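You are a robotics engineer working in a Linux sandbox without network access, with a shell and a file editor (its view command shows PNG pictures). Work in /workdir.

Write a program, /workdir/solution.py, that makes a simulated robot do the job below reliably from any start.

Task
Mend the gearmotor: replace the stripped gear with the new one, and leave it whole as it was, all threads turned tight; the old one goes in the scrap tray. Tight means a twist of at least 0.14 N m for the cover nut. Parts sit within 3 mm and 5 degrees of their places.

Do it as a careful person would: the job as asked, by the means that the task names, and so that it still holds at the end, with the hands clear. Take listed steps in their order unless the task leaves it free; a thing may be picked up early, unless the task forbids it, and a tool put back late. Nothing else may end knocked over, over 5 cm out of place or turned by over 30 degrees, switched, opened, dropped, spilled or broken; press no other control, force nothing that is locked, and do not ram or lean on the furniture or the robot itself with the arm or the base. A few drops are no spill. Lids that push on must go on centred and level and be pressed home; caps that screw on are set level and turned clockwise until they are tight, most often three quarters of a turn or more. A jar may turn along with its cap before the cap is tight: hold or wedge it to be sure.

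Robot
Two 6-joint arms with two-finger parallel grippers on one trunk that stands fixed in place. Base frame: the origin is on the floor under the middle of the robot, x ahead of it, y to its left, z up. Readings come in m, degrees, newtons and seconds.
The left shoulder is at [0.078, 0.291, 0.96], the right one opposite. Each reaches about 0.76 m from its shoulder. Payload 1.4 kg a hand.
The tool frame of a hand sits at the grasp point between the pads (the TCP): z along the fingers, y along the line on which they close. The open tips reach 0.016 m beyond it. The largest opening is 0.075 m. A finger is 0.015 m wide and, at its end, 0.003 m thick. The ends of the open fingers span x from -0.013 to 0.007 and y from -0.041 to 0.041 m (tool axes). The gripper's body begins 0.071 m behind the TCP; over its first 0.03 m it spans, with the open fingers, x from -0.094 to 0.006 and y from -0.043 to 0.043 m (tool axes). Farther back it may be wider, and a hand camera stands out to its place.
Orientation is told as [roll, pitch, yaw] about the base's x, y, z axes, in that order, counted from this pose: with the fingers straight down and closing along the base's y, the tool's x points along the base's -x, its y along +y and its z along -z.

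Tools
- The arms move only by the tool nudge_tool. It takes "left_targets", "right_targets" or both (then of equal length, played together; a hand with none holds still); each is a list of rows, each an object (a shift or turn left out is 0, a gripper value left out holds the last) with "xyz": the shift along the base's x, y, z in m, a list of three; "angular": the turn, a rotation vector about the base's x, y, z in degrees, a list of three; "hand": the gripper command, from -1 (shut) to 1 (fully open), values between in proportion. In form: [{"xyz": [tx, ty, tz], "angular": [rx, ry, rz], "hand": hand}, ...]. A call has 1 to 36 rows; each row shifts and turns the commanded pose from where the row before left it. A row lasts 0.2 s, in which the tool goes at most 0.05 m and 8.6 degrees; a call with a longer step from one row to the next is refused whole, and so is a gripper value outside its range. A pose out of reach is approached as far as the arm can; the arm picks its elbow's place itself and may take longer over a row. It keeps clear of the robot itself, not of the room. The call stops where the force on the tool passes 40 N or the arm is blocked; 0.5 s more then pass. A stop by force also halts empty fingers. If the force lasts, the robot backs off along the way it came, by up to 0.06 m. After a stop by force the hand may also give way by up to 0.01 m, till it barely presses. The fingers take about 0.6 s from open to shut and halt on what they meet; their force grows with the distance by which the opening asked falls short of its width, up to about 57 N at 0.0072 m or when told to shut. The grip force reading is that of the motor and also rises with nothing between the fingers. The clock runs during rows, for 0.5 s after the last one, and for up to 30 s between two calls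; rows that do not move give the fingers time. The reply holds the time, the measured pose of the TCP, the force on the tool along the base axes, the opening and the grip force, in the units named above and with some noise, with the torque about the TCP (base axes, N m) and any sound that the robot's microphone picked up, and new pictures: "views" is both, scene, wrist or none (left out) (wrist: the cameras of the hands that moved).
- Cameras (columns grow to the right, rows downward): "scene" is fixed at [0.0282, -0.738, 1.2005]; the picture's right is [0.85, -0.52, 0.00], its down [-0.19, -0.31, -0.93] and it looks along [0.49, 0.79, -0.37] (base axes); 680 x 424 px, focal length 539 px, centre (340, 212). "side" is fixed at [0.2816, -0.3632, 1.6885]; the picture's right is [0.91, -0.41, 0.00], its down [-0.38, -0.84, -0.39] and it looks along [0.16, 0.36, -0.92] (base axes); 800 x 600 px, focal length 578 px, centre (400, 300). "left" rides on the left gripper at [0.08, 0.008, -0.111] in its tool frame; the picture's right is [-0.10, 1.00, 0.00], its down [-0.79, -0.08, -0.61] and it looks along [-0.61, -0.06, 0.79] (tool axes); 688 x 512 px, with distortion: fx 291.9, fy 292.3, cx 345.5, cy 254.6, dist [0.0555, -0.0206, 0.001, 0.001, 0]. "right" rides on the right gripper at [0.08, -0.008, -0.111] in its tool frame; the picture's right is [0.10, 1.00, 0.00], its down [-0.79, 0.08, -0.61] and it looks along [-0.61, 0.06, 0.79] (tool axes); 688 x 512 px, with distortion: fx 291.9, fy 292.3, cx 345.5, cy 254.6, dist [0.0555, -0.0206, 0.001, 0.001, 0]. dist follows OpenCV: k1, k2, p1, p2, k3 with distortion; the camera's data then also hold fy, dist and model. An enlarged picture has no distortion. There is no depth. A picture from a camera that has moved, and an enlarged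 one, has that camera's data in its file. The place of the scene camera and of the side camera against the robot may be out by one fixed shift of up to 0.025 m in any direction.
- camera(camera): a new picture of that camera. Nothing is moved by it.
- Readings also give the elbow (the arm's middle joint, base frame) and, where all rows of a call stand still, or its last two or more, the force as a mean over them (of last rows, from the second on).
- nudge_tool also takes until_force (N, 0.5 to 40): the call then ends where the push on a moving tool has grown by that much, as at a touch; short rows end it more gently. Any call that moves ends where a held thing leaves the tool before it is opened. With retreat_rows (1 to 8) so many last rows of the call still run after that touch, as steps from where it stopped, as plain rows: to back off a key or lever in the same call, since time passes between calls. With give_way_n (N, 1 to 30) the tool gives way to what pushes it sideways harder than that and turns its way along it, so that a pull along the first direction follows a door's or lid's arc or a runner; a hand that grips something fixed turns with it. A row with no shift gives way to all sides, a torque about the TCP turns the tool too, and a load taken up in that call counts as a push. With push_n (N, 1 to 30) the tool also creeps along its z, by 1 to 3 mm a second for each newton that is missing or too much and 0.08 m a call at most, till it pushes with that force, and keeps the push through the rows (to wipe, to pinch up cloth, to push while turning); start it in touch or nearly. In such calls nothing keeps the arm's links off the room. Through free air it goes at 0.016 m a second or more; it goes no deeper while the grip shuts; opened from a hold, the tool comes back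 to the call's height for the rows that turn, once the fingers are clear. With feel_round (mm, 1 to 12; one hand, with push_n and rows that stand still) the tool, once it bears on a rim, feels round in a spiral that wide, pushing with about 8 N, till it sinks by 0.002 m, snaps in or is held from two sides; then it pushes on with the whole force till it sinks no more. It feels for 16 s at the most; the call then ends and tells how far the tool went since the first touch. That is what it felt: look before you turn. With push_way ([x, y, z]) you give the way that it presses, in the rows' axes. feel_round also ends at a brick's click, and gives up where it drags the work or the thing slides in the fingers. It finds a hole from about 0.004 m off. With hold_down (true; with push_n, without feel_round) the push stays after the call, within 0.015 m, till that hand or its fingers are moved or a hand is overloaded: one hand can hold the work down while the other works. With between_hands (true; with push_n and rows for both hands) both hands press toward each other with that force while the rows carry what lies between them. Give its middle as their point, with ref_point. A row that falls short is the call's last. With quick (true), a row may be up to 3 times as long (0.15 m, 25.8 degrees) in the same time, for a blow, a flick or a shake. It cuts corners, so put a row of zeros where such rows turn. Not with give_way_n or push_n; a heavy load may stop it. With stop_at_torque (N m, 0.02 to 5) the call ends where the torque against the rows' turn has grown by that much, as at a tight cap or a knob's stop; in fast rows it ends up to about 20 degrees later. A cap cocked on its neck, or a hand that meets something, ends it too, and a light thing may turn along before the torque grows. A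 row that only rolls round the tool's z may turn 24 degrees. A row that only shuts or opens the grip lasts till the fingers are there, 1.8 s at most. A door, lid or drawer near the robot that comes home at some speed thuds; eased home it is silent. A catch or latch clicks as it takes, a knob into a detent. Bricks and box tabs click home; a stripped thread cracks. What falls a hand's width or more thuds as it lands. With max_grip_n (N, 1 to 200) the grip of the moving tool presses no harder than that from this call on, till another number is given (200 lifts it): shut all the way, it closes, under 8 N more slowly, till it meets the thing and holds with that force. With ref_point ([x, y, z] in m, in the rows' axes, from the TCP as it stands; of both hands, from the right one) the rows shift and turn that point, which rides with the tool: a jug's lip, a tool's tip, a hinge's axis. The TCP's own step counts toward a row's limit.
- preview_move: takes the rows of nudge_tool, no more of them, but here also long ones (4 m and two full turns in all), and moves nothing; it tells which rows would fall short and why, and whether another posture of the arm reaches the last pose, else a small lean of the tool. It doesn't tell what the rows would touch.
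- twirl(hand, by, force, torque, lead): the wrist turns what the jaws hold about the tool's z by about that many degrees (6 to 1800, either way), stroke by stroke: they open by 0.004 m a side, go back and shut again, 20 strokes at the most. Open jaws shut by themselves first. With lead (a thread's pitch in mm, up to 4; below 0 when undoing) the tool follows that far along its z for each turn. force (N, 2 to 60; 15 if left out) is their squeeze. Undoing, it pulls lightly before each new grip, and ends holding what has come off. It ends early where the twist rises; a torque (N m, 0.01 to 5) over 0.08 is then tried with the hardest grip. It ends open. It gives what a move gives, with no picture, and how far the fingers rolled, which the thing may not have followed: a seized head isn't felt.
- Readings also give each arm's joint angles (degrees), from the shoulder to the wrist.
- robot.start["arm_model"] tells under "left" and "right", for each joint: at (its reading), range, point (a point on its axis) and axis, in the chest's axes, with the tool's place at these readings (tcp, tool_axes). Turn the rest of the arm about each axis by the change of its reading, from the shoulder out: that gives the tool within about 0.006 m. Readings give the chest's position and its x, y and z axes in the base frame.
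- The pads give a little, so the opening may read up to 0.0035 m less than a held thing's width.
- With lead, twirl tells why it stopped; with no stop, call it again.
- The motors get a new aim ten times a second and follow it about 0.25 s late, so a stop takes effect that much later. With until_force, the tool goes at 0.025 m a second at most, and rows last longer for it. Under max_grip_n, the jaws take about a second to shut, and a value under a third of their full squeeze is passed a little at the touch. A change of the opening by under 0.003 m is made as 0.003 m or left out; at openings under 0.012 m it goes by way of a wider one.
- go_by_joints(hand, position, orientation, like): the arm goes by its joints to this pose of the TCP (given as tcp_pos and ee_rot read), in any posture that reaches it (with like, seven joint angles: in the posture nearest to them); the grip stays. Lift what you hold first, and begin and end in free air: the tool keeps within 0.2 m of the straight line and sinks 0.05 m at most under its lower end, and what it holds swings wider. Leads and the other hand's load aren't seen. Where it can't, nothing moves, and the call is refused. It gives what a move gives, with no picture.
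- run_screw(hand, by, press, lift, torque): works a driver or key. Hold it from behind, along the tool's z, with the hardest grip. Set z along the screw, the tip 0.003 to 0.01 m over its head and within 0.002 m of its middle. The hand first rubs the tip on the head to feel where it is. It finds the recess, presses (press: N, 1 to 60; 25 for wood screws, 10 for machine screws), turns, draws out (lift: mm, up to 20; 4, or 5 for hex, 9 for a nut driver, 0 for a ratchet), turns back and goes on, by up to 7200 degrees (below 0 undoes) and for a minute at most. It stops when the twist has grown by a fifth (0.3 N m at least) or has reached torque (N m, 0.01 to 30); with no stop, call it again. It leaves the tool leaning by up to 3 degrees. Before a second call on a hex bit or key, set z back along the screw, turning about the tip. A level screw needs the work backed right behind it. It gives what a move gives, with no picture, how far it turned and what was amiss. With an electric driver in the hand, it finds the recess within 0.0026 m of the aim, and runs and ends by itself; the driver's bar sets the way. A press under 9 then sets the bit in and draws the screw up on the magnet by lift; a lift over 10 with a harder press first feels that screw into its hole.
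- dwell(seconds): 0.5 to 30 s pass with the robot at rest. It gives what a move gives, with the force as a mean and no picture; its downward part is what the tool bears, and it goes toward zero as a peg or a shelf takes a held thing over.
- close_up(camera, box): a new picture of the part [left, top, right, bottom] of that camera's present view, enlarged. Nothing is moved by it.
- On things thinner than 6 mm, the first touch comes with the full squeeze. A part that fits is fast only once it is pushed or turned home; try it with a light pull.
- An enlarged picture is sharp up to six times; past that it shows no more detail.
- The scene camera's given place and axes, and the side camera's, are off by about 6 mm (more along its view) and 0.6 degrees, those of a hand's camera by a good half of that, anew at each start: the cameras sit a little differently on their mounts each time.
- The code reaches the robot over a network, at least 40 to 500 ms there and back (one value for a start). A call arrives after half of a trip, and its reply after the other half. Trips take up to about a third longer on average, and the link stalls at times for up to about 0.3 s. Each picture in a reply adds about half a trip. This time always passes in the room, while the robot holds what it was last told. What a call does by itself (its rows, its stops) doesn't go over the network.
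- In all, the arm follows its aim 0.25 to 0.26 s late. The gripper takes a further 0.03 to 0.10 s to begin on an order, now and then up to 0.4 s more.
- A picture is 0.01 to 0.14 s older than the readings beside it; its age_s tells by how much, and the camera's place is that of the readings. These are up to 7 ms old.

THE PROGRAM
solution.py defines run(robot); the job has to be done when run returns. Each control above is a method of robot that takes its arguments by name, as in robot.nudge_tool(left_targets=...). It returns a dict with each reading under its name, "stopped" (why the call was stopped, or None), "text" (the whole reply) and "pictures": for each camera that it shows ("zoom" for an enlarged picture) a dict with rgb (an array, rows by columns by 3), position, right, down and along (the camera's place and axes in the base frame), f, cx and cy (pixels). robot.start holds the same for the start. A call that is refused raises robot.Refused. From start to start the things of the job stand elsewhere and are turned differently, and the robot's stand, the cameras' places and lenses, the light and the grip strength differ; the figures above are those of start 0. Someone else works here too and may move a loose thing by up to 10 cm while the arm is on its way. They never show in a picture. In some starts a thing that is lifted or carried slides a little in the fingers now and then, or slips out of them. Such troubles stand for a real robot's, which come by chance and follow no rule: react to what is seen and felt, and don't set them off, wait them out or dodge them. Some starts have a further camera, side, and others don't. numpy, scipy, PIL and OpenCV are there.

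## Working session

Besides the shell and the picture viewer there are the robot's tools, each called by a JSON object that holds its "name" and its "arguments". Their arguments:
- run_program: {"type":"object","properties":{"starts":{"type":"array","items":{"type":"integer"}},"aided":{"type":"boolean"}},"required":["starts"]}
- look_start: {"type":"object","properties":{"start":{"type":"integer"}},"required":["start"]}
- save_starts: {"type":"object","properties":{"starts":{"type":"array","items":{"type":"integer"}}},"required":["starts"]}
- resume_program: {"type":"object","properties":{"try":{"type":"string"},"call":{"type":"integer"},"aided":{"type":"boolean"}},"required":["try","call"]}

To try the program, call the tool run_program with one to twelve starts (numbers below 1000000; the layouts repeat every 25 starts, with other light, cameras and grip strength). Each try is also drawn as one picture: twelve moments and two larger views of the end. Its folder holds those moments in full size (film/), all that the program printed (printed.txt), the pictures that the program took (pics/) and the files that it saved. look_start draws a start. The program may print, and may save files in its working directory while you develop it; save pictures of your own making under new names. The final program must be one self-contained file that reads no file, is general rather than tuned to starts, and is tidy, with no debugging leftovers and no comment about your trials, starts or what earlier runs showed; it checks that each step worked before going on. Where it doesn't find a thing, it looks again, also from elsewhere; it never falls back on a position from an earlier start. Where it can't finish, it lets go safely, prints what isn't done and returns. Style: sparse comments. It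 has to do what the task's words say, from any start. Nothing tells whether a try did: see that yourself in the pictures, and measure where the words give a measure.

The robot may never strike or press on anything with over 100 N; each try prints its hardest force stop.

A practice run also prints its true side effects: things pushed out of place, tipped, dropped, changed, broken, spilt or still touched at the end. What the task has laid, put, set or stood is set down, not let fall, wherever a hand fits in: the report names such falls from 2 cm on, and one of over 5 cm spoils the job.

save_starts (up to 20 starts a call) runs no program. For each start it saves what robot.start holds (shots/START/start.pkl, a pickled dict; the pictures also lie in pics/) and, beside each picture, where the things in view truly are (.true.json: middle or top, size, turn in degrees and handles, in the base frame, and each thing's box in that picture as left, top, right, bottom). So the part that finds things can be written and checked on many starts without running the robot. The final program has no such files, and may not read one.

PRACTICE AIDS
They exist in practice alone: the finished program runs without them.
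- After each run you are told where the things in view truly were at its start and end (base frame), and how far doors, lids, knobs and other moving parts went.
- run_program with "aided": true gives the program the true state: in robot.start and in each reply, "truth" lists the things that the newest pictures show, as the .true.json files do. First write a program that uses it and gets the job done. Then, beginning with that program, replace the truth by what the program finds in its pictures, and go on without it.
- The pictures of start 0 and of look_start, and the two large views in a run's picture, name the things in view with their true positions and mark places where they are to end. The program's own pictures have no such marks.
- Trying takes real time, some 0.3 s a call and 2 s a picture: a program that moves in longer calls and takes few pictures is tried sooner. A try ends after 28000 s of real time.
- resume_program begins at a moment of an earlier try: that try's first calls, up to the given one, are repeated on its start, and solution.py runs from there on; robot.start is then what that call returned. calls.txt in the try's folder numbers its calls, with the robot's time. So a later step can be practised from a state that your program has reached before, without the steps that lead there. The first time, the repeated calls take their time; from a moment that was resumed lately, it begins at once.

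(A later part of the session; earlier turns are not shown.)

```bash
cd /workdir; ls dev runs; wc -l dev/{geo,kin,parts,arm,scene,hands,job,full}.py; cat dev/geo.py dev/kin.py dev/parts.py
```

```text
dev:
__pycache__
arm.py
ba0.py
cal1.py
cal2.py
cal4.py
cal5.py
cal6.py
cal_f.py
cal_f2.py
cal_f3.py
dbg.py
exp1.py
exp10.py
exp11.py
exp12.py
exp13.py
exp14.py
exp15.py
exp2.py
exp3.py
exp4.py
exp5.py
exp6.py
exp7.py
exp8.py
exp9.py
full.py
geo.py
hands.py
job.py
kin.py
mont.py
old
parts.py
refine.py
scene.py
t_cal.py
t_f.py
t_find.py
t_find2.py
t_fric.py
t_held.py
t_kin.py
t_look.py
t_ov.py
t_plan.py
t_s.py
t_s2.py
t_s3.py
t_sag.py
t_sag2.py
t_sh.py
t_sight.py
t_sight2.py
t_step.py
t_step2.py
t_step3.py
t_step4.py
use.sh

runs:
003_start20
004_start20
005_start20
006_start20
007_start20
008_start0
008_start13
008_start16
008_start17
008_start18
008_start19
008_start2
008_start23
008_start24
008_start5
008_start6
008_start9
009_start20
010_start16
010_start20
010_start23
010_start6
011_start0
011_start16
011_start2
011_start20
011_start23
011_start5
011_start6
011_start9
012_start6
013_start6
014_start6
015_start6
016_start0
016_start16
016_start6
017_start16
018_start16
019_start0
019_start16
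019_start23
020_start16
021_start16
022_start16
023_start16
  368 dev/geo.py
   49 dev/kin.py
   95 dev/parts.py
  224 dev/arm.py
  188 dev/scene.py
  348 dev/hands.py
  309 dev/job.py
   45 dev/full.py
 1626 total
"""Mend the gearmotor. Lengths are in mm and angles in degrees unless they go to the robot."""
import itertools

import cv2
import numpy as np
from scipy.ndimage import gaussian_filter1d
from scipy.optimize import least_squares
from scipy.spatial import ConvexHull
from scipy.spatial.transform import Rotation

# ---------------------------------------------------------------- geometry

X, Y, Z = np.eye(3)
DOWN = np.diag([-1.0, 1.0, -1.0])
norm = np.linalg.norm


def unit(v):
    return v / np.maximum(norm(v, axis=-1, keepdims=True), 1e-12)


def rot(vector):
    return cv2.Rodrigues(np.radians(np.asarray(vector, float)))[0]


def turn_of(R):
    return Rotation.from_matrix(R).as_rotvec(degrees=True)


def pose(p=(0, 0, 0), R=np.eye(3)):
    T = np.eye(4)
    T[:3, :3], T[:3, 3] = R, p
    return T


def inv(T):
    return pose(-T[:3, :3].T @ T[:3, 3], T[:3, :3].T)


def apply(T, points):
    return np.asarray(points, float) @ T[:3, :3].T + T[:3, 3]


def shifted(T, by):
    return pose(T[:3, 3] + by, T[:3, :3])


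def twist(d):
    return pose(d[:3], rot(d[3:]))


def untwist(T):
    return np.r_[T[:3, 3], turn_of(T[:3, :3])]


def pose_spread(spread, pivot):
    """The covariance of a twist about the origin, given that of a twist about a pivot."""
    move = np.eye(6)
    move[:3, 3:] = np.radians(np.cross(np.eye(3), pivot))
    return move @ spread @ move.T


def angle_between(a, b):
    return np.degrees(np.arccos(np.clip(unit(a) @ unit(b), -1, 1)))


def swing(a, b):
    """The shortest rotation that takes direction a to direction b."""
    axis = np.cross(a, b)
    if norm(axis) < 1e-9:
        axis = np.cross(a, X if abs(a[0]) < 0.9 else Y)
    return rot(unit(axis) * angle_between(a, b))


def on_level(eye, rays, height):
    """Where rays of a camera meet a level plane."""
    rays = rays @ eye[:3, :3].T
    return eye[:3, 3] + rays * (height - eye[2, 3]) / np.minimum(rays[..., 2:], -0.05)


def yaw_of(direction):
    return np.degrees(np.arctan2(direction[1], direction[0]))


def wrap(angle):
    return (angle + 180) % 360 - 180


class Hull:
    """A convex solid. Creases are tracked only where it is marked as sharp."""

    def __init__(self, points, stuff, sharp=False, tracked=True):
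        self.points, self.stuff, self.sharp, self.tracked = np.array(points, float), stuff, sharp, tracked
        hull = ConvexHull(self.points)
        self.planes, face = np.unique(hull.equations.round(5) + 0.0, axis=0, return_inverse=True)
        face = face.ravel()
        self.edges = np.array([(*np.delete(hull.simplices[i], k), face[i], face[j])
                               for i, near in enumerate(hull.neighbors) for k, j in enumerate(near) if face[i] < face[j]])
        self.centre = (self.points.min(0) + self.points.max(0)) / 2
        self.reach = norm(self.points - self.centre, axis=1).max()

    def distance(self, points):
        return (points @ self.planes[:, :3].T + self.planes[:, 3]).max(-1)

    def hit(self, eye, rays):
        rate = rays @ self.planes[:, :3].T
        t = -(self.planes[:, :3] @ eye + self.planes[:, 3]) / np.where(np.abs(rate) < 1e-12, 1e-12, rate)
        enter = np.where(rate < 0, t, -np.inf).max(1)
        leave = np.where(rate >= 0, t, np.inf).min(1)
        return np.where((enter < leave) & (enter > 0), enter, np.inf)

    def rim(self):
        ends = self.points[self.edges[:, :2]]
        return np.vstack([self.points] + [line_samples(a, b, 4.0)[0] for a, b in ends])

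    def outline(self, eye, step):
        facing = self.planes[:, :3] @ eye + self.planes[:, 3] > 0
        for a, b, f, g in self.edges:
            if facing[f] != facing[g] or (self.sharp and facing[f]):
                yield line_samples(self.points[a], self.points[b], step) + (facing[f] == facing[g],)


class Round:
    """An upright cylinder."""

    def __init__(self, u, v, radius, low, high, stuff, tracked=True, samples=10):
        self.xy, self.radius, self.low, self.high = np.array([u, v], float), radius, low, high
        self.stuff, self.tracked, self.samples = stuff, tracked, samples
        self.centre = np.array([u, v, (low + high) / 2])
        self.reach = np.hypot(radius, (high - low) / 2)

    def distance(self, points):
        out = norm(points[..., :2] - self.xy, axis=-1) - self.radius
        up = np.maximum(self.low - points[..., 2], points[..., 2] - self.high)
        return np.minimum(np.maximum(out, up), 0) + np.hypot(np.maximum(out, 0), np.maximum(up, 0))

    def hit(self, eye, rays):
        o = eye[:2] - self.xy
        a, b = (rays[:, :2] ** 2).sum(1) + 1e-12, rays[:, :2] @ o
        square = b * b - a * (o @ o - self.radius ** 2)
        root = np.sqrt(np.maximum(square, 0))
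        caps = (np.array([[self.low], [self.high]]) - eye[2]) / np.where(np.abs(rays[:, 2]) < 1e-12, 1e-12, rays[:, 2])
        enter, leave = np.maximum((-b - root) / a, caps.min(0)), np.minimum((-b + root) / a, caps.max(0))
        return np.where((square > 0) & (enter < leave) & (enter > 0), enter, np.inf)

    def rim(self):
        a = np.linspace(0, 2 * np.pi, int(2 * self.radius) + 4, endpoint=False)
        return np.c_[self.xy + self.radius * np.c_[np.cos(a), np.sin(a)], np.full(len(a), self.high)]

    def outline(self, eye, step):
        o = eye[:2] - self.xy
        count = max(self.samples, int(2 * np.pi * self.radius / step))
        a = (np.arange(count) + 0.5) * 2 * np.pi / count
        out = np.c_[np.cos(a), np.sin(a)]
        side = out @ o > self.radius
        for z, cap in ((self.high, eye[2] > self.high), (self.low, eye[2] < self.low)):
            ring = np.c_[self.xy + self.radius * out, np.full(count, z)]
            along = np.c_[-out[:, 1], out[:, 0], np.zeros(count)]
            yield ring[side != cap], along[side != cap], False
            if cap:
                yield ring[side], along[side], True
        if norm(o) > self.radius:
            for sign in (-1, 1):
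                a = np.arctan2(o[1], o[0]) + sign * np.arccos(self.radius / norm(o))
                xy = self.xy + self.radius * np.array([np.cos(a), np.sin(a)])
                yield line_samples(np.r_[xy, self.low], np.r_[xy, self.high], step) + (False,)


def line_samples(a, b, step):
    count = int(norm(b - a) / step)
    share = (np.arange(count)[:, None] + 0.5) / max(count, 1)
    return a + share * (b - a), np.tile(unit(b - a), (count, 1))


def block(us, vs, zs, stuff, chamfer=0.0, tracked=True):
    corners = np.array(list(itertools.product(us, vs, zs)), float)
    inward = np.sign(corners.mean(0) - corners)
    if chamfer:
        corners = np.vstack([corners + chamfer * inward * (1 - axis) for axis in np.eye(3)])
    return Hull(corners, stuff, sharp=not chamfer, tracked=tracked)


def cast(bodies, eye, rays):
    """Distance to, and stuff of, the first solid that each unit ray meets. A body is (solids, pose)."""
    depth, stuff = np.full(len(rays), np.inf), np.full(len(rays), MAT)
    for solids, T in bodies:
        o, d = apply(inv(T), eye), rays @ T[:3, :3]
        for solid in solids:
            to = solid.centre - o
            near = np.flatnonzero(to @ to - (d @ to) ** 2 < solid.reach ** 2)
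            if len(near):
                t = solid.hit(o, d[near])
                first = t < depth[near]
                depth[near[first]], stuff[near[first]] = t[first], solid.stuff
    return depth, stuff


# ---------------------------------------------------------------- pictures

MAT, STEEL, BLUE, BRASS, BLACK, BROWN, WHITE, RED, SHADE, HIDDEN = range(10)
# Red-green and blue-yellow chroma and darkness of each stuff.
LOOKS = np.array([[-0.26, 0.0, 0], [-0.01, 0.0, 0], [-0.18, 0.40, 0], [0.06, -0.32, 0], [0.0, 0.0, 0.25],
                  [0.13, -0.20, 0], [0.0, -0.02, 0], [0.70, -0.35, 0], [np.nan, np.nan, 0.15], [0.0, 0.0, 0.25]])
MAT_COLOUR = np.array([47.0, 100.0, 77.0])
# The range of those three measures on the loose parts.
RANGES = {STEEL: [(-0.08, 0.05), (-0.07, 0.08), (-2, -0.84)], WHITE: [(-0.07, 0.05), (-0.09, 0.06), (-2, -1.02)],
          BLACK: [(-0.10, 0.06), (-0.08, 0.10), (-0.92, 0)], BLUE: [(-0.35, 0.0), (0.18, 1), (-2, 0)],
          BRASS: [(-0.08, 0.22), (-1, -0.15), (-2, 0)], BROWN: [(0.03, 0.26), (-0.35, -0.10), (-2, 0)],
          RED: [(0.35, 2), (-1, 0), (-2, 0)]}


class View:
    """A picture without distortion, with its camera's pose as the robot reads it."""

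    def __init__(self, picture, gain=1.0):
        self.rgb = np.ascontiguousarray(picture['rgb'])
        self.f, self.c = float(picture['f']), np.array([picture['cx'], picture['cy']], float) - 0.5
        self.size = np.array(self.rgb.shape[1::-1])
        if picture.get('dist') is not None:
            K = np.array([[self.f, 0, self.c[0]], [0, picture['fy'], self.c[1]], [0, 0, 1]])
            self.f *= 1.045
            flat = np.array([[self.f, 0, self.c[0]], [0, self.f, self.c[1]], [0, 0, 1]])
            self.rgb = cv2.undistort(self.rgb, K, np.array(picture['dist'], float), None, flat)
        axes = np.array([picture['right'], picture['down'], picture['along']], float).T
        self.T = pose(1000 * np.array(picture['position']), Rotation.from_matrix(axes).as_matrix())
        self.gain, self.image = gain, (self.rgb * gain).astype(np.float32)

    def balance(self):
        """Even out brightness and colour cast by the green mat, if enough of it shows."""
        mat = self.mat()
        if mat.mean() > 0.08:
            gain = MAT_COLOUR / np.median(self.image[mat], 0)
            self.gain, self.image = self.gain * gain, (self.image * gain).astype(np.float32)

    def mat(self):
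        tint = looks(cv2.blur(self.image, (3, 3)))
        return (tint[..., 0] < -0.115) & (np.abs(tint[..., 1]) < 0.1)

    def likeness(self, stuff):
        """How well each pixel's colour suits a stuff (0..1)."""
        tint, (low, high) = looks(cv2.blur(self.image, (3, 3))), np.array(RANGES[stuff], np.float32).T
        return np.clip(0.7 + np.minimum(tint - low, high - tint).min(-1) / 0.04, 0, 1)

    def project(self, points):
        return self.f * points[..., :2] / np.maximum(points[..., 2:], 1.0) + self.c

    def rays(self, pixels):
        pixels = np.asarray(pixels, float)
        return unit(np.concatenate([(pixels - self.c) / self.f, np.ones(pixels.shape[:-1] + (1,))], -1))

    def inside(self, pixels, margin=0):
        return ((pixels >= margin) & (pixels <= self.size - 1 - margin)).all(-1)

    def sample(self, pixels, image=None):
        pixels = pixels.astype(np.float32)
        return cv2.remap(self.image if image is None else image, pixels[..., 0], pixels[..., 1], cv2.INTER_LINEAR,
                         borderMode=cv2.BORDER_REPLICATE)


def looks(rgb):
    total = rgb.sum(-1) + 12
    r, g, b = np.moveaxis(rgb, -1, 0) / total
    return np.stack([r - g, b - (r + g) / 2, -0.17 * np.log(total)], -1)


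class Edges:
    """The visible edges of a body in a view, with the picture's colours across each of them."""

    def __init__(self, view, solids, T, others, spacing, span, creases=True):
        eye = inv(T)[:3, 3]
        step = spacing * max(60.0, min(s.distance(eye) for s in solids)) / view.f
        pieces = [(p, d, np.full(len(p), crease)) for s in solids if s.tracked
                  for p, d, crease in s.outline(eye, step) if creases or not crease]
        points, along, crease = (np.concatenate(column) for column in zip(*pieces))
        seen = apply(T, points)
        pixel = view.project(seen)
        tangent = unit(view.project(apply(T, points + 0.1 * along)) - pixel)
        normal = tangent[:, ::-1] * [1, -1]
        keep = np.flatnonzero(view.inside(pixel, 4) & (seen[:, 2] > 20))
        bodies = [(solids, T)] + others(T)
        aside = np.array([0, -1, 1, -3, 3])[:, None, None] * max(1.5, view.f / 400)
        depth, stuff = cast(bodies, np.zeros(3), view.rays(pixel[keep] + aside * normal[keep]).reshape(-1, 3))
        depth, stuff = depth.reshape(5, -1), stuff.reshape(5, -1)
        good = (depth[0] > norm(seen[keep], axis=1) - 0.5) & (stuff != HIDDEN).all(0)
        keep = keep[good]
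        self.view, self.points, self.pixel, self.normal = view, points[keep], pixel[keep], normal[keep]
        self.sides, self.crease = stuff[1:3, good], crease[keep]
        self.offsets = np.arange(-span, span + 0.01, 0.5 if span < 10 else 1.0)
        self.colours = np.zeros((0, len(self.offsets), 3))
        if len(keep):
            across = self.pixel[:, None] + self.offsets[:, None] * self.normal[:, None]
            self.colours = np.mean([view.sample(across + k * tangent[keep, None]) for k in (-1.5, 0, 1.5)], 0)

    def offset(self, T):
        return ((self.view.project(apply(T, self.points)) - self.pixel) * self.normal).sum(1)

    def rates(self, T):
        """Pixels across each edge per unit of a twist in the body's frame."""
        seen = apply(T, self.points)
        lean = (self.normal * seen[:, :2]).sum(1) / seen[:, 2]
        pull = (np.c_[self.normal, -lean] * self.view.f / seen[:, 2:]) @ T[:3, :3]
        return np.c_[pull, np.radians(np.cross(self.points, pull))]

    def strength(self):
        """How much each offset looks like the expected edge (0..1), and the place of the peak near it."""
        per_pixel = 1 / (self.offsets[1] - self.offsets[0])
        slope = norm(gaussian_filter1d(self.colours, 0.7 * per_pixel, axis=1, order=1, mode='nearest'), axis=2)
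        left, right = np.roll(slope, 1, 1), np.roll(slope, -1, 1)
        peak = (slope > left) & (slope >= right)
        peak[:, [0, -1]] = False
        place = self.offsets + 0.5 * (right - left) / np.maximum(2 * slope - left - right, 1e-6) / per_pixel
        change = 3.6 * per_pixel * gaussian_filter1d(looks(self.colours), 1.3 * per_pixel, axis=1, order=1, mode='nearest')
        expected = np.nan_to_num(LOOKS[self.sides[1]] - LOOKS[self.sides[0]])
        size = norm(expected, axis=1)
        match = np.einsum('ijk,ik->ij', change, expected) / np.maximum(size, 0.1)[:, None] ** 2
        contrast = np.clip(slope * per_pixel / (0.07 * self.colours.mean(2) + 3), 0, 1)
        typed = np.clip(1.6 * match, 0, 1) * np.sqrt(contrast)
        return peak * np.where(size[:, None] > 0.1, typed, 0.5 * contrast), np.where(peak, place, self.offsets)


def search(edges, T, spread, rng):
    """The twist within the spread (a covariance) that lays most edges onto edges in the picture."""
    strength, _ = edges.strength()
    rates, rows = edges.rates(T), np.arange(len(strength))
    root = np.linalg.cholesky(spread + 1e-9 * np.eye(6))
    rates = (rates @ root).astype(np.float32)
    best, width = np.zeros((1, 6)), 1.0
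    reach = np.sqrt((rates ** 2).sum(1)).mean()
    for blur in np.geomspace(max(1.5, 0.35 * reach), 1.0, 6):
        score = np.log(0.15 + np.minimum(1, 2.5 * blur * gaussian_filter1d(strength, blur, axis=1, mode='constant')))
        tries = np.vstack([best, best[rng.integers(len(best), size=1200)] + width * rng.standard_normal((1200, 6))])
        column = np.clip(np.rint(tries.astype(np.float32) @ rates.T - edges.offsets[0]), 0, len(edges.offsets) - 1)
        total = score[rows, column.astype(int)].mean(1) - 0.004 * (tries ** 2).sum(1)
        best, width = tries[np.argsort(-total)[:25]], min(0.6 * width, 1.2 * blur / reach)
    return root @ best[0]


def settle(edges, T, prior, spread, scales):
    """Refine the body's pose in the camera; returns it, its information and the share of edges that were met."""
    data = [(e, *e.strength()) for e in edges if len(e.points)]
    info, met = np.linalg.inv(spread + 1e-9 * np.eye(6)), 0.0
    for scale in scales:
        info = np.linalg.inv(spread + 1e-9 * np.eye(6))
        pull, hits = -info @ untwist(inv(prior) @ T), [np.zeros(1)]
        for e, strength, place in data:
            miss = place - e.offset(T)[:, None]
            vote = strength * np.exp(-0.5 * (miss / scale) ** 2)
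            rows, best = np.arange(len(vote)), vote.argmax(1)
            e.miss, e.weight = miss[rows, best], vote[rows, best] / (0.1 + vote.sum(1))
            rates = e.rates(T)
            info = info + rates.T @ (rates * e.weight[:, None]) / 4
            pull = pull + rates.T @ (e.weight * e.miss) / 4
            hits.append(vote[rows, best] > 0.15)
        T, met = T @ twist(np.linalg.solve(info, pull)), np.concatenate(hits).mean()
    return T, info, met


def track(views, solids, prior, spread, others=lambda T: [], rough=True):
    """Fit a body to views from one camera pose. Given its pose, others() lists the bodies round it."""
    T, view = prior, views[0]
    if rough:
        edges = Edges(view, solids, T, others, 9, 45, creases=False)
        if len(edges.points) < 12:
            return prior, np.linalg.inv(spread + 1e-9 * np.eye(6)), 0.0
        T = T @ twist(search(edges, T, spread, np.random.default_rng(0)))
        T, _, _ = settle([Edges(view, solids, T, others, 6, 9)], T, prior, spread, [3, 3, 2, 2, 1.5, 1.5])
    T, _, _ = settle([Edges(v, solids, T, others, 5, 7) for v in views], T, prior, spread, [2.5, 2, 1.5, 1.2, 1, 1])
    return settle([Edges(v, solids, T, others, 4, 4) for v in views], T, prior, spread, [1, 0.8, 0.8, 0.8])
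from geo import *
# ---------------------------------------------------------------- kinematics


class Chain:
    """One arm's links. Angles: azimuth, shoulder, elbow, wrist pitch, wrist tilt, roll."""

    def __init__(self, start, side):
        model = start['arm_model'][side]
        point = 1000 * (np.array(model['point']) + start['chest position'])
        tcp = 1000 * (np.array(model['tcp']) + start['chest position'])
        tool = np.array(model['tool_axes'])
        self.base = np.r_[point[0, :2], point[1, 2]]
        self.shoulder = norm(point[1] - self.base)
        self.upper, self.fore = norm(point[3] - point[1]), norm(point[4] - point[3])
        self.drop = norm(np.cross(point[4] - point[5], model['axis'][5]))
        self.wrist = np.array([tool[0] @ (point[6] - tcp), 0, tool[2] @ (point[5] - tcp)])
        self.bend = model['at'][3] - angle_between(point[3] - point[1], point[4] - point[3])
        self.limits = np.array(model['range'], float)[[0, 1, 3, 4, 5, 6]]
        if model['axis'][0][2] < 0:
            self.limits[0] = -self.limits[0, ::-1]

    def joints(self, T):
        """Joint angles for a tool pose; the elbow comes out straight if the pose is out of reach."""
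        wrist = apply(T, self.wrist) - self.base
        azimuth = np.arctan2(wrist[1], wrist[0])
        out = np.array([np.cos(azimuth), np.sin(azimuth), 0])
        across, z = np.array([-out[1], out[0], 0]), T[:3, 2]
        pitch = np.arctan2(z @ out, z[2]) % (2 * np.pi)
        r = wrist @ out - self.shoulder - self.drop * np.sin(pitch)
        h = wrist[2] - self.drop * np.cos(pitch)
        span = np.hypot(r, h)
        bend = np.arccos(np.clip((span ** 2 - self.upper ** 2 - self.fore ** 2) / (2 * self.upper * self.fore), -1, 1))
        lean = np.arctan2(r, h) - np.arctan2(self.fore * np.sin(bend), self.upper + self.fore * np.cos(bend))
        hinge = np.cos(pitch) * out - np.sin(pitch) * Z
        roll = np.arctan2(-T[:3, 1] @ hinge, T[:3, 0] @ hinge)
        q = np.degrees([azimuth, lean, bend, pitch - lean - bend, np.arcsin(np.clip(z @ across, -1, 1)), roll])
        return q + [0, 0, self.bend, -self.bend, 90, 0]

    def frames(self, q):
        """The tool pose for joint angles, with a point and the direction of each joint's axis."""
        links = [(self.base, Z, q[0]), (self.shoulder * X, Y, q[1]), (self.upper * Z, Y, q[2] - self.bend),
                 (self.fore * Z, Y, q[3] + self.bend), (self.drop * Z, -X, q[4] - 90), (0 * Z, Z, q[5])]
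        T, points, axes = np.eye(4), [], []
        for offset, axis, angle in links:
            T = T @ pose(offset, rot(axis * angle))
            points.append(T[:3, 3])
            axes.append(T[:3, :3] @ axis)
        return T @ pose(-self.wrist), np.array(points), np.array(axes)
from kin import *
# ---------------------------------------------------------------- the things
# The motor's frame lies on the bench under its middle: u toward the output gear, v across, z up.

BENCH = 740.0
POST, DECK, POST_TOP, STUD_TOP, COVER_TOP, SHAFT_TOP = 98.0, 51.0, 93.0, 106.7, 99.0, 117.0
THREAD, THREAD_START = 0.8, 4.8
PINS = [(-57.3, 53.0, 68.0), (-31.4, 60.0, 75.0), (-4.9, 67.0, 82.0), (22.5, 74.0, 89.0), (51.3, 81.0, 90.0)]
SHAFT = PINS[4][0]


def frame_solids():
    solids = [block((-130, 130), (-45, 45), (0, 8), STEEL, 1), block((-108, 108), (-26, 26), (46, 51), STEEL, 1),
              Round(-80.4, 0, 5, 51, 58.5, HIDDEN, False)]
    for s in (-1, 1):
        solids += [block((100 * s, 120 * s), (-30, 30), (6, 46), BLUE, 2),
                   block((108 * s, 120 * s), (-30, 30), (46, 51), BLUE, 1.2),
                   Round(POST * s, 0, 5, 51, POST_TOP, STEEL), Round(POST * s, 0, 2.5, POST_TOP, STUD_TOP - 1.5, STEEL)]
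        for t in (-1, 1):
            solids += [block((103 * s, 120 * s), (15 * t, 25 * t), (51, 55), BLACK, 1),
                       Round(114 * s, 20 * t, 2.9, 55.9, 56, STEEL), Round(123 * s, 38 * t, 3.4, 8.8, 9, STEEL)]
    for u, seat, top in PINS:
        solids += [Round(u, 0, 4.1, 51, seat, STEEL), Round(u, 0, 2, seat, top - 0.7, STEEL)]
    return solids


class Part:
    """A loose part. The fingertips hold it at a height above its foot, where it is so wide.
    Its entry is the height above its seat at which it meets its pin."""

    def __init__(self, name, stuff, solids, home, height, width, radius, entry=0.0):
        self.name, self.stuff, self.solids, self.home = name, stuff, solids, home
        self.height, self.width, self.radius, self.entry = height, width, radius, entry
        self.points = np.vstack([solid.rim() for solid in solids])
        self.bore = SHAFT * X if name == 'cover' else np.zeros(3)
        self.middle = min(solids[0].centre[2] + 2, 17.0)
        self.seated, self.T, self.last, self.berth = home is not None, None, None, None
        self.rise, self.square, self.decoys = 0.0, True, []


def gear(name, stuff, pin, radius, pinion=12.0):
    u, seat, top = PINS[pin]
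    solids = [Round(0, 0, radius, 0, 5, stuff)]
    if stuff in (STEEL, BRASS):  # the flanks of metal wheels mirror the mat
        solids = [Round(0, 0, radius, 4.9, 5, stuff, False), Round(0, 0, radius, 0, 4.9, SHADE)]
    if u == SHAFT:
        solids += [Round(0, 0, 7.1, 5, 11, stuff), Round(0, 0, 3, 11, 35.3, stuff), Round(0, 0, 2.2, 35.9, 36, stuff)]
        return Part(name, stuff, solids, pose([u, 0, seat]), 20, 6, radius, top - seat)
    solids += [Round(0, 0, pinion / 2 + 1, 5, 14.9, stuff, False), Round(0, 0, 2.2, 14.9, 15, SHADE, samples=24)]
    return Part(name, stuff, solids, pose([u, 0, seat]), 6, pinion, radius, top - seat)


def cover():
    rib = block((-60, 30.1), (-4.1, 4.1), (4, 16), STEEL, 1.2)
    rib.sharp = True
    solids = [block((-108, 108), (-14, 14), (0, 6), STEEL), rib, Round(SHAFT, 0, 8, 6, 11, BRASS),
              Round(SHAFT, 0, 3.5, 10.95, 11.05, SHADE), *(Round(u, 0, 3, 5.95, 6.05, MAT) for u in (-POST, POST))]
    return Part('cover', STEEL, solids, pose([0, 0, POST_TOP]), 7.5, 8, 109, SHAFT_TOP - POST_TOP)


def nut(name, u):
    solids = [Round(0, 0, 10, 4.4, 12.8, BRASS), Round(0, 0, 6, 0, 4.4, BRASS), Round(0, 0, 2.5, 12.9, 13, SHADE)]
    return Part(name, BRASS, solids, pose([u, 0, COVER_TOP]), 4.5, 20, 10, STUD_TOP - COVER_TOP)


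def tray():
    walls = [block((-65, 65), (44 * s, 50 * s), (0, 35), RED) for s in (-1, 1)]
    walls += [block((59 * s, 65 * s), (-50, 50), (0, 35), RED) for s in (-1, 1)]
    return Part('scrap tray', RED, walls + [block((-65, 65), (-50, 50), (0, 4), RED, tracked=False)], None, 0, 0, 82)


def finger_solids(width, calibrating=False):
    """The gripper in the tool frame, as the hand camera sees it."""
    tip = [(4.5, 0.1, 16), (-5.8, 0.1, 16), (4.5, 1.9, 16), (-5.8, 1.9, 16), (6, 0.1, 14.5), (6, 2.4, 14.5),
           (6, -0.2, -8), (6, 6.4, -8), (-22.1, -0.2, -8), (-22.1, 4, -8)]
    root = [(7, -0.7, -3), (7, 7, -3), (-20, -0.7, -3), (-20, 7, -3), (7, 0, -55), (7, 38, -48), (-92, 0, -55), (-92, 38, -48)]
    solids = [block((-96, 10), (-48, 48), (-150, -53), HIDDEN, tracked=False)]
    for s in (-1, 1):
        solids += [Hull((np.array(tip) + Y * width / 2) * [1, s, 1], BLACK if calibrating else HIDDEN, tracked=calibrating),
                   Hull((np.array(root) + Y * width / 2) * [1, s, 1], HIDDEN, tracked=False)]
    return solids


def hand_clearance(T, opening, points):
    """The least distance of points from the hand at a pose."""
    p = apply(inv(T), points)
    p = p[(norm(p - [-10, 0, -60], axis=1) < 190)]
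    if not len(p):
        return 60.0
    beside = np.c_[p[:, 0], np.abs(p[:, 1]) - opening / 2, p[:, 2]]
    return min(60.0, *(s.distance(beside).min() for s in FINGER), *(s.distance(p).min() for s in HAND))


FINGER = finger_solids(0.0)[-2:]
HAND = [block((-96, 10), (-48, 48), (-240, -53), HIDDEN), block((55, 110), (-30, 30), (-150, -95), HIDDEN)]
```

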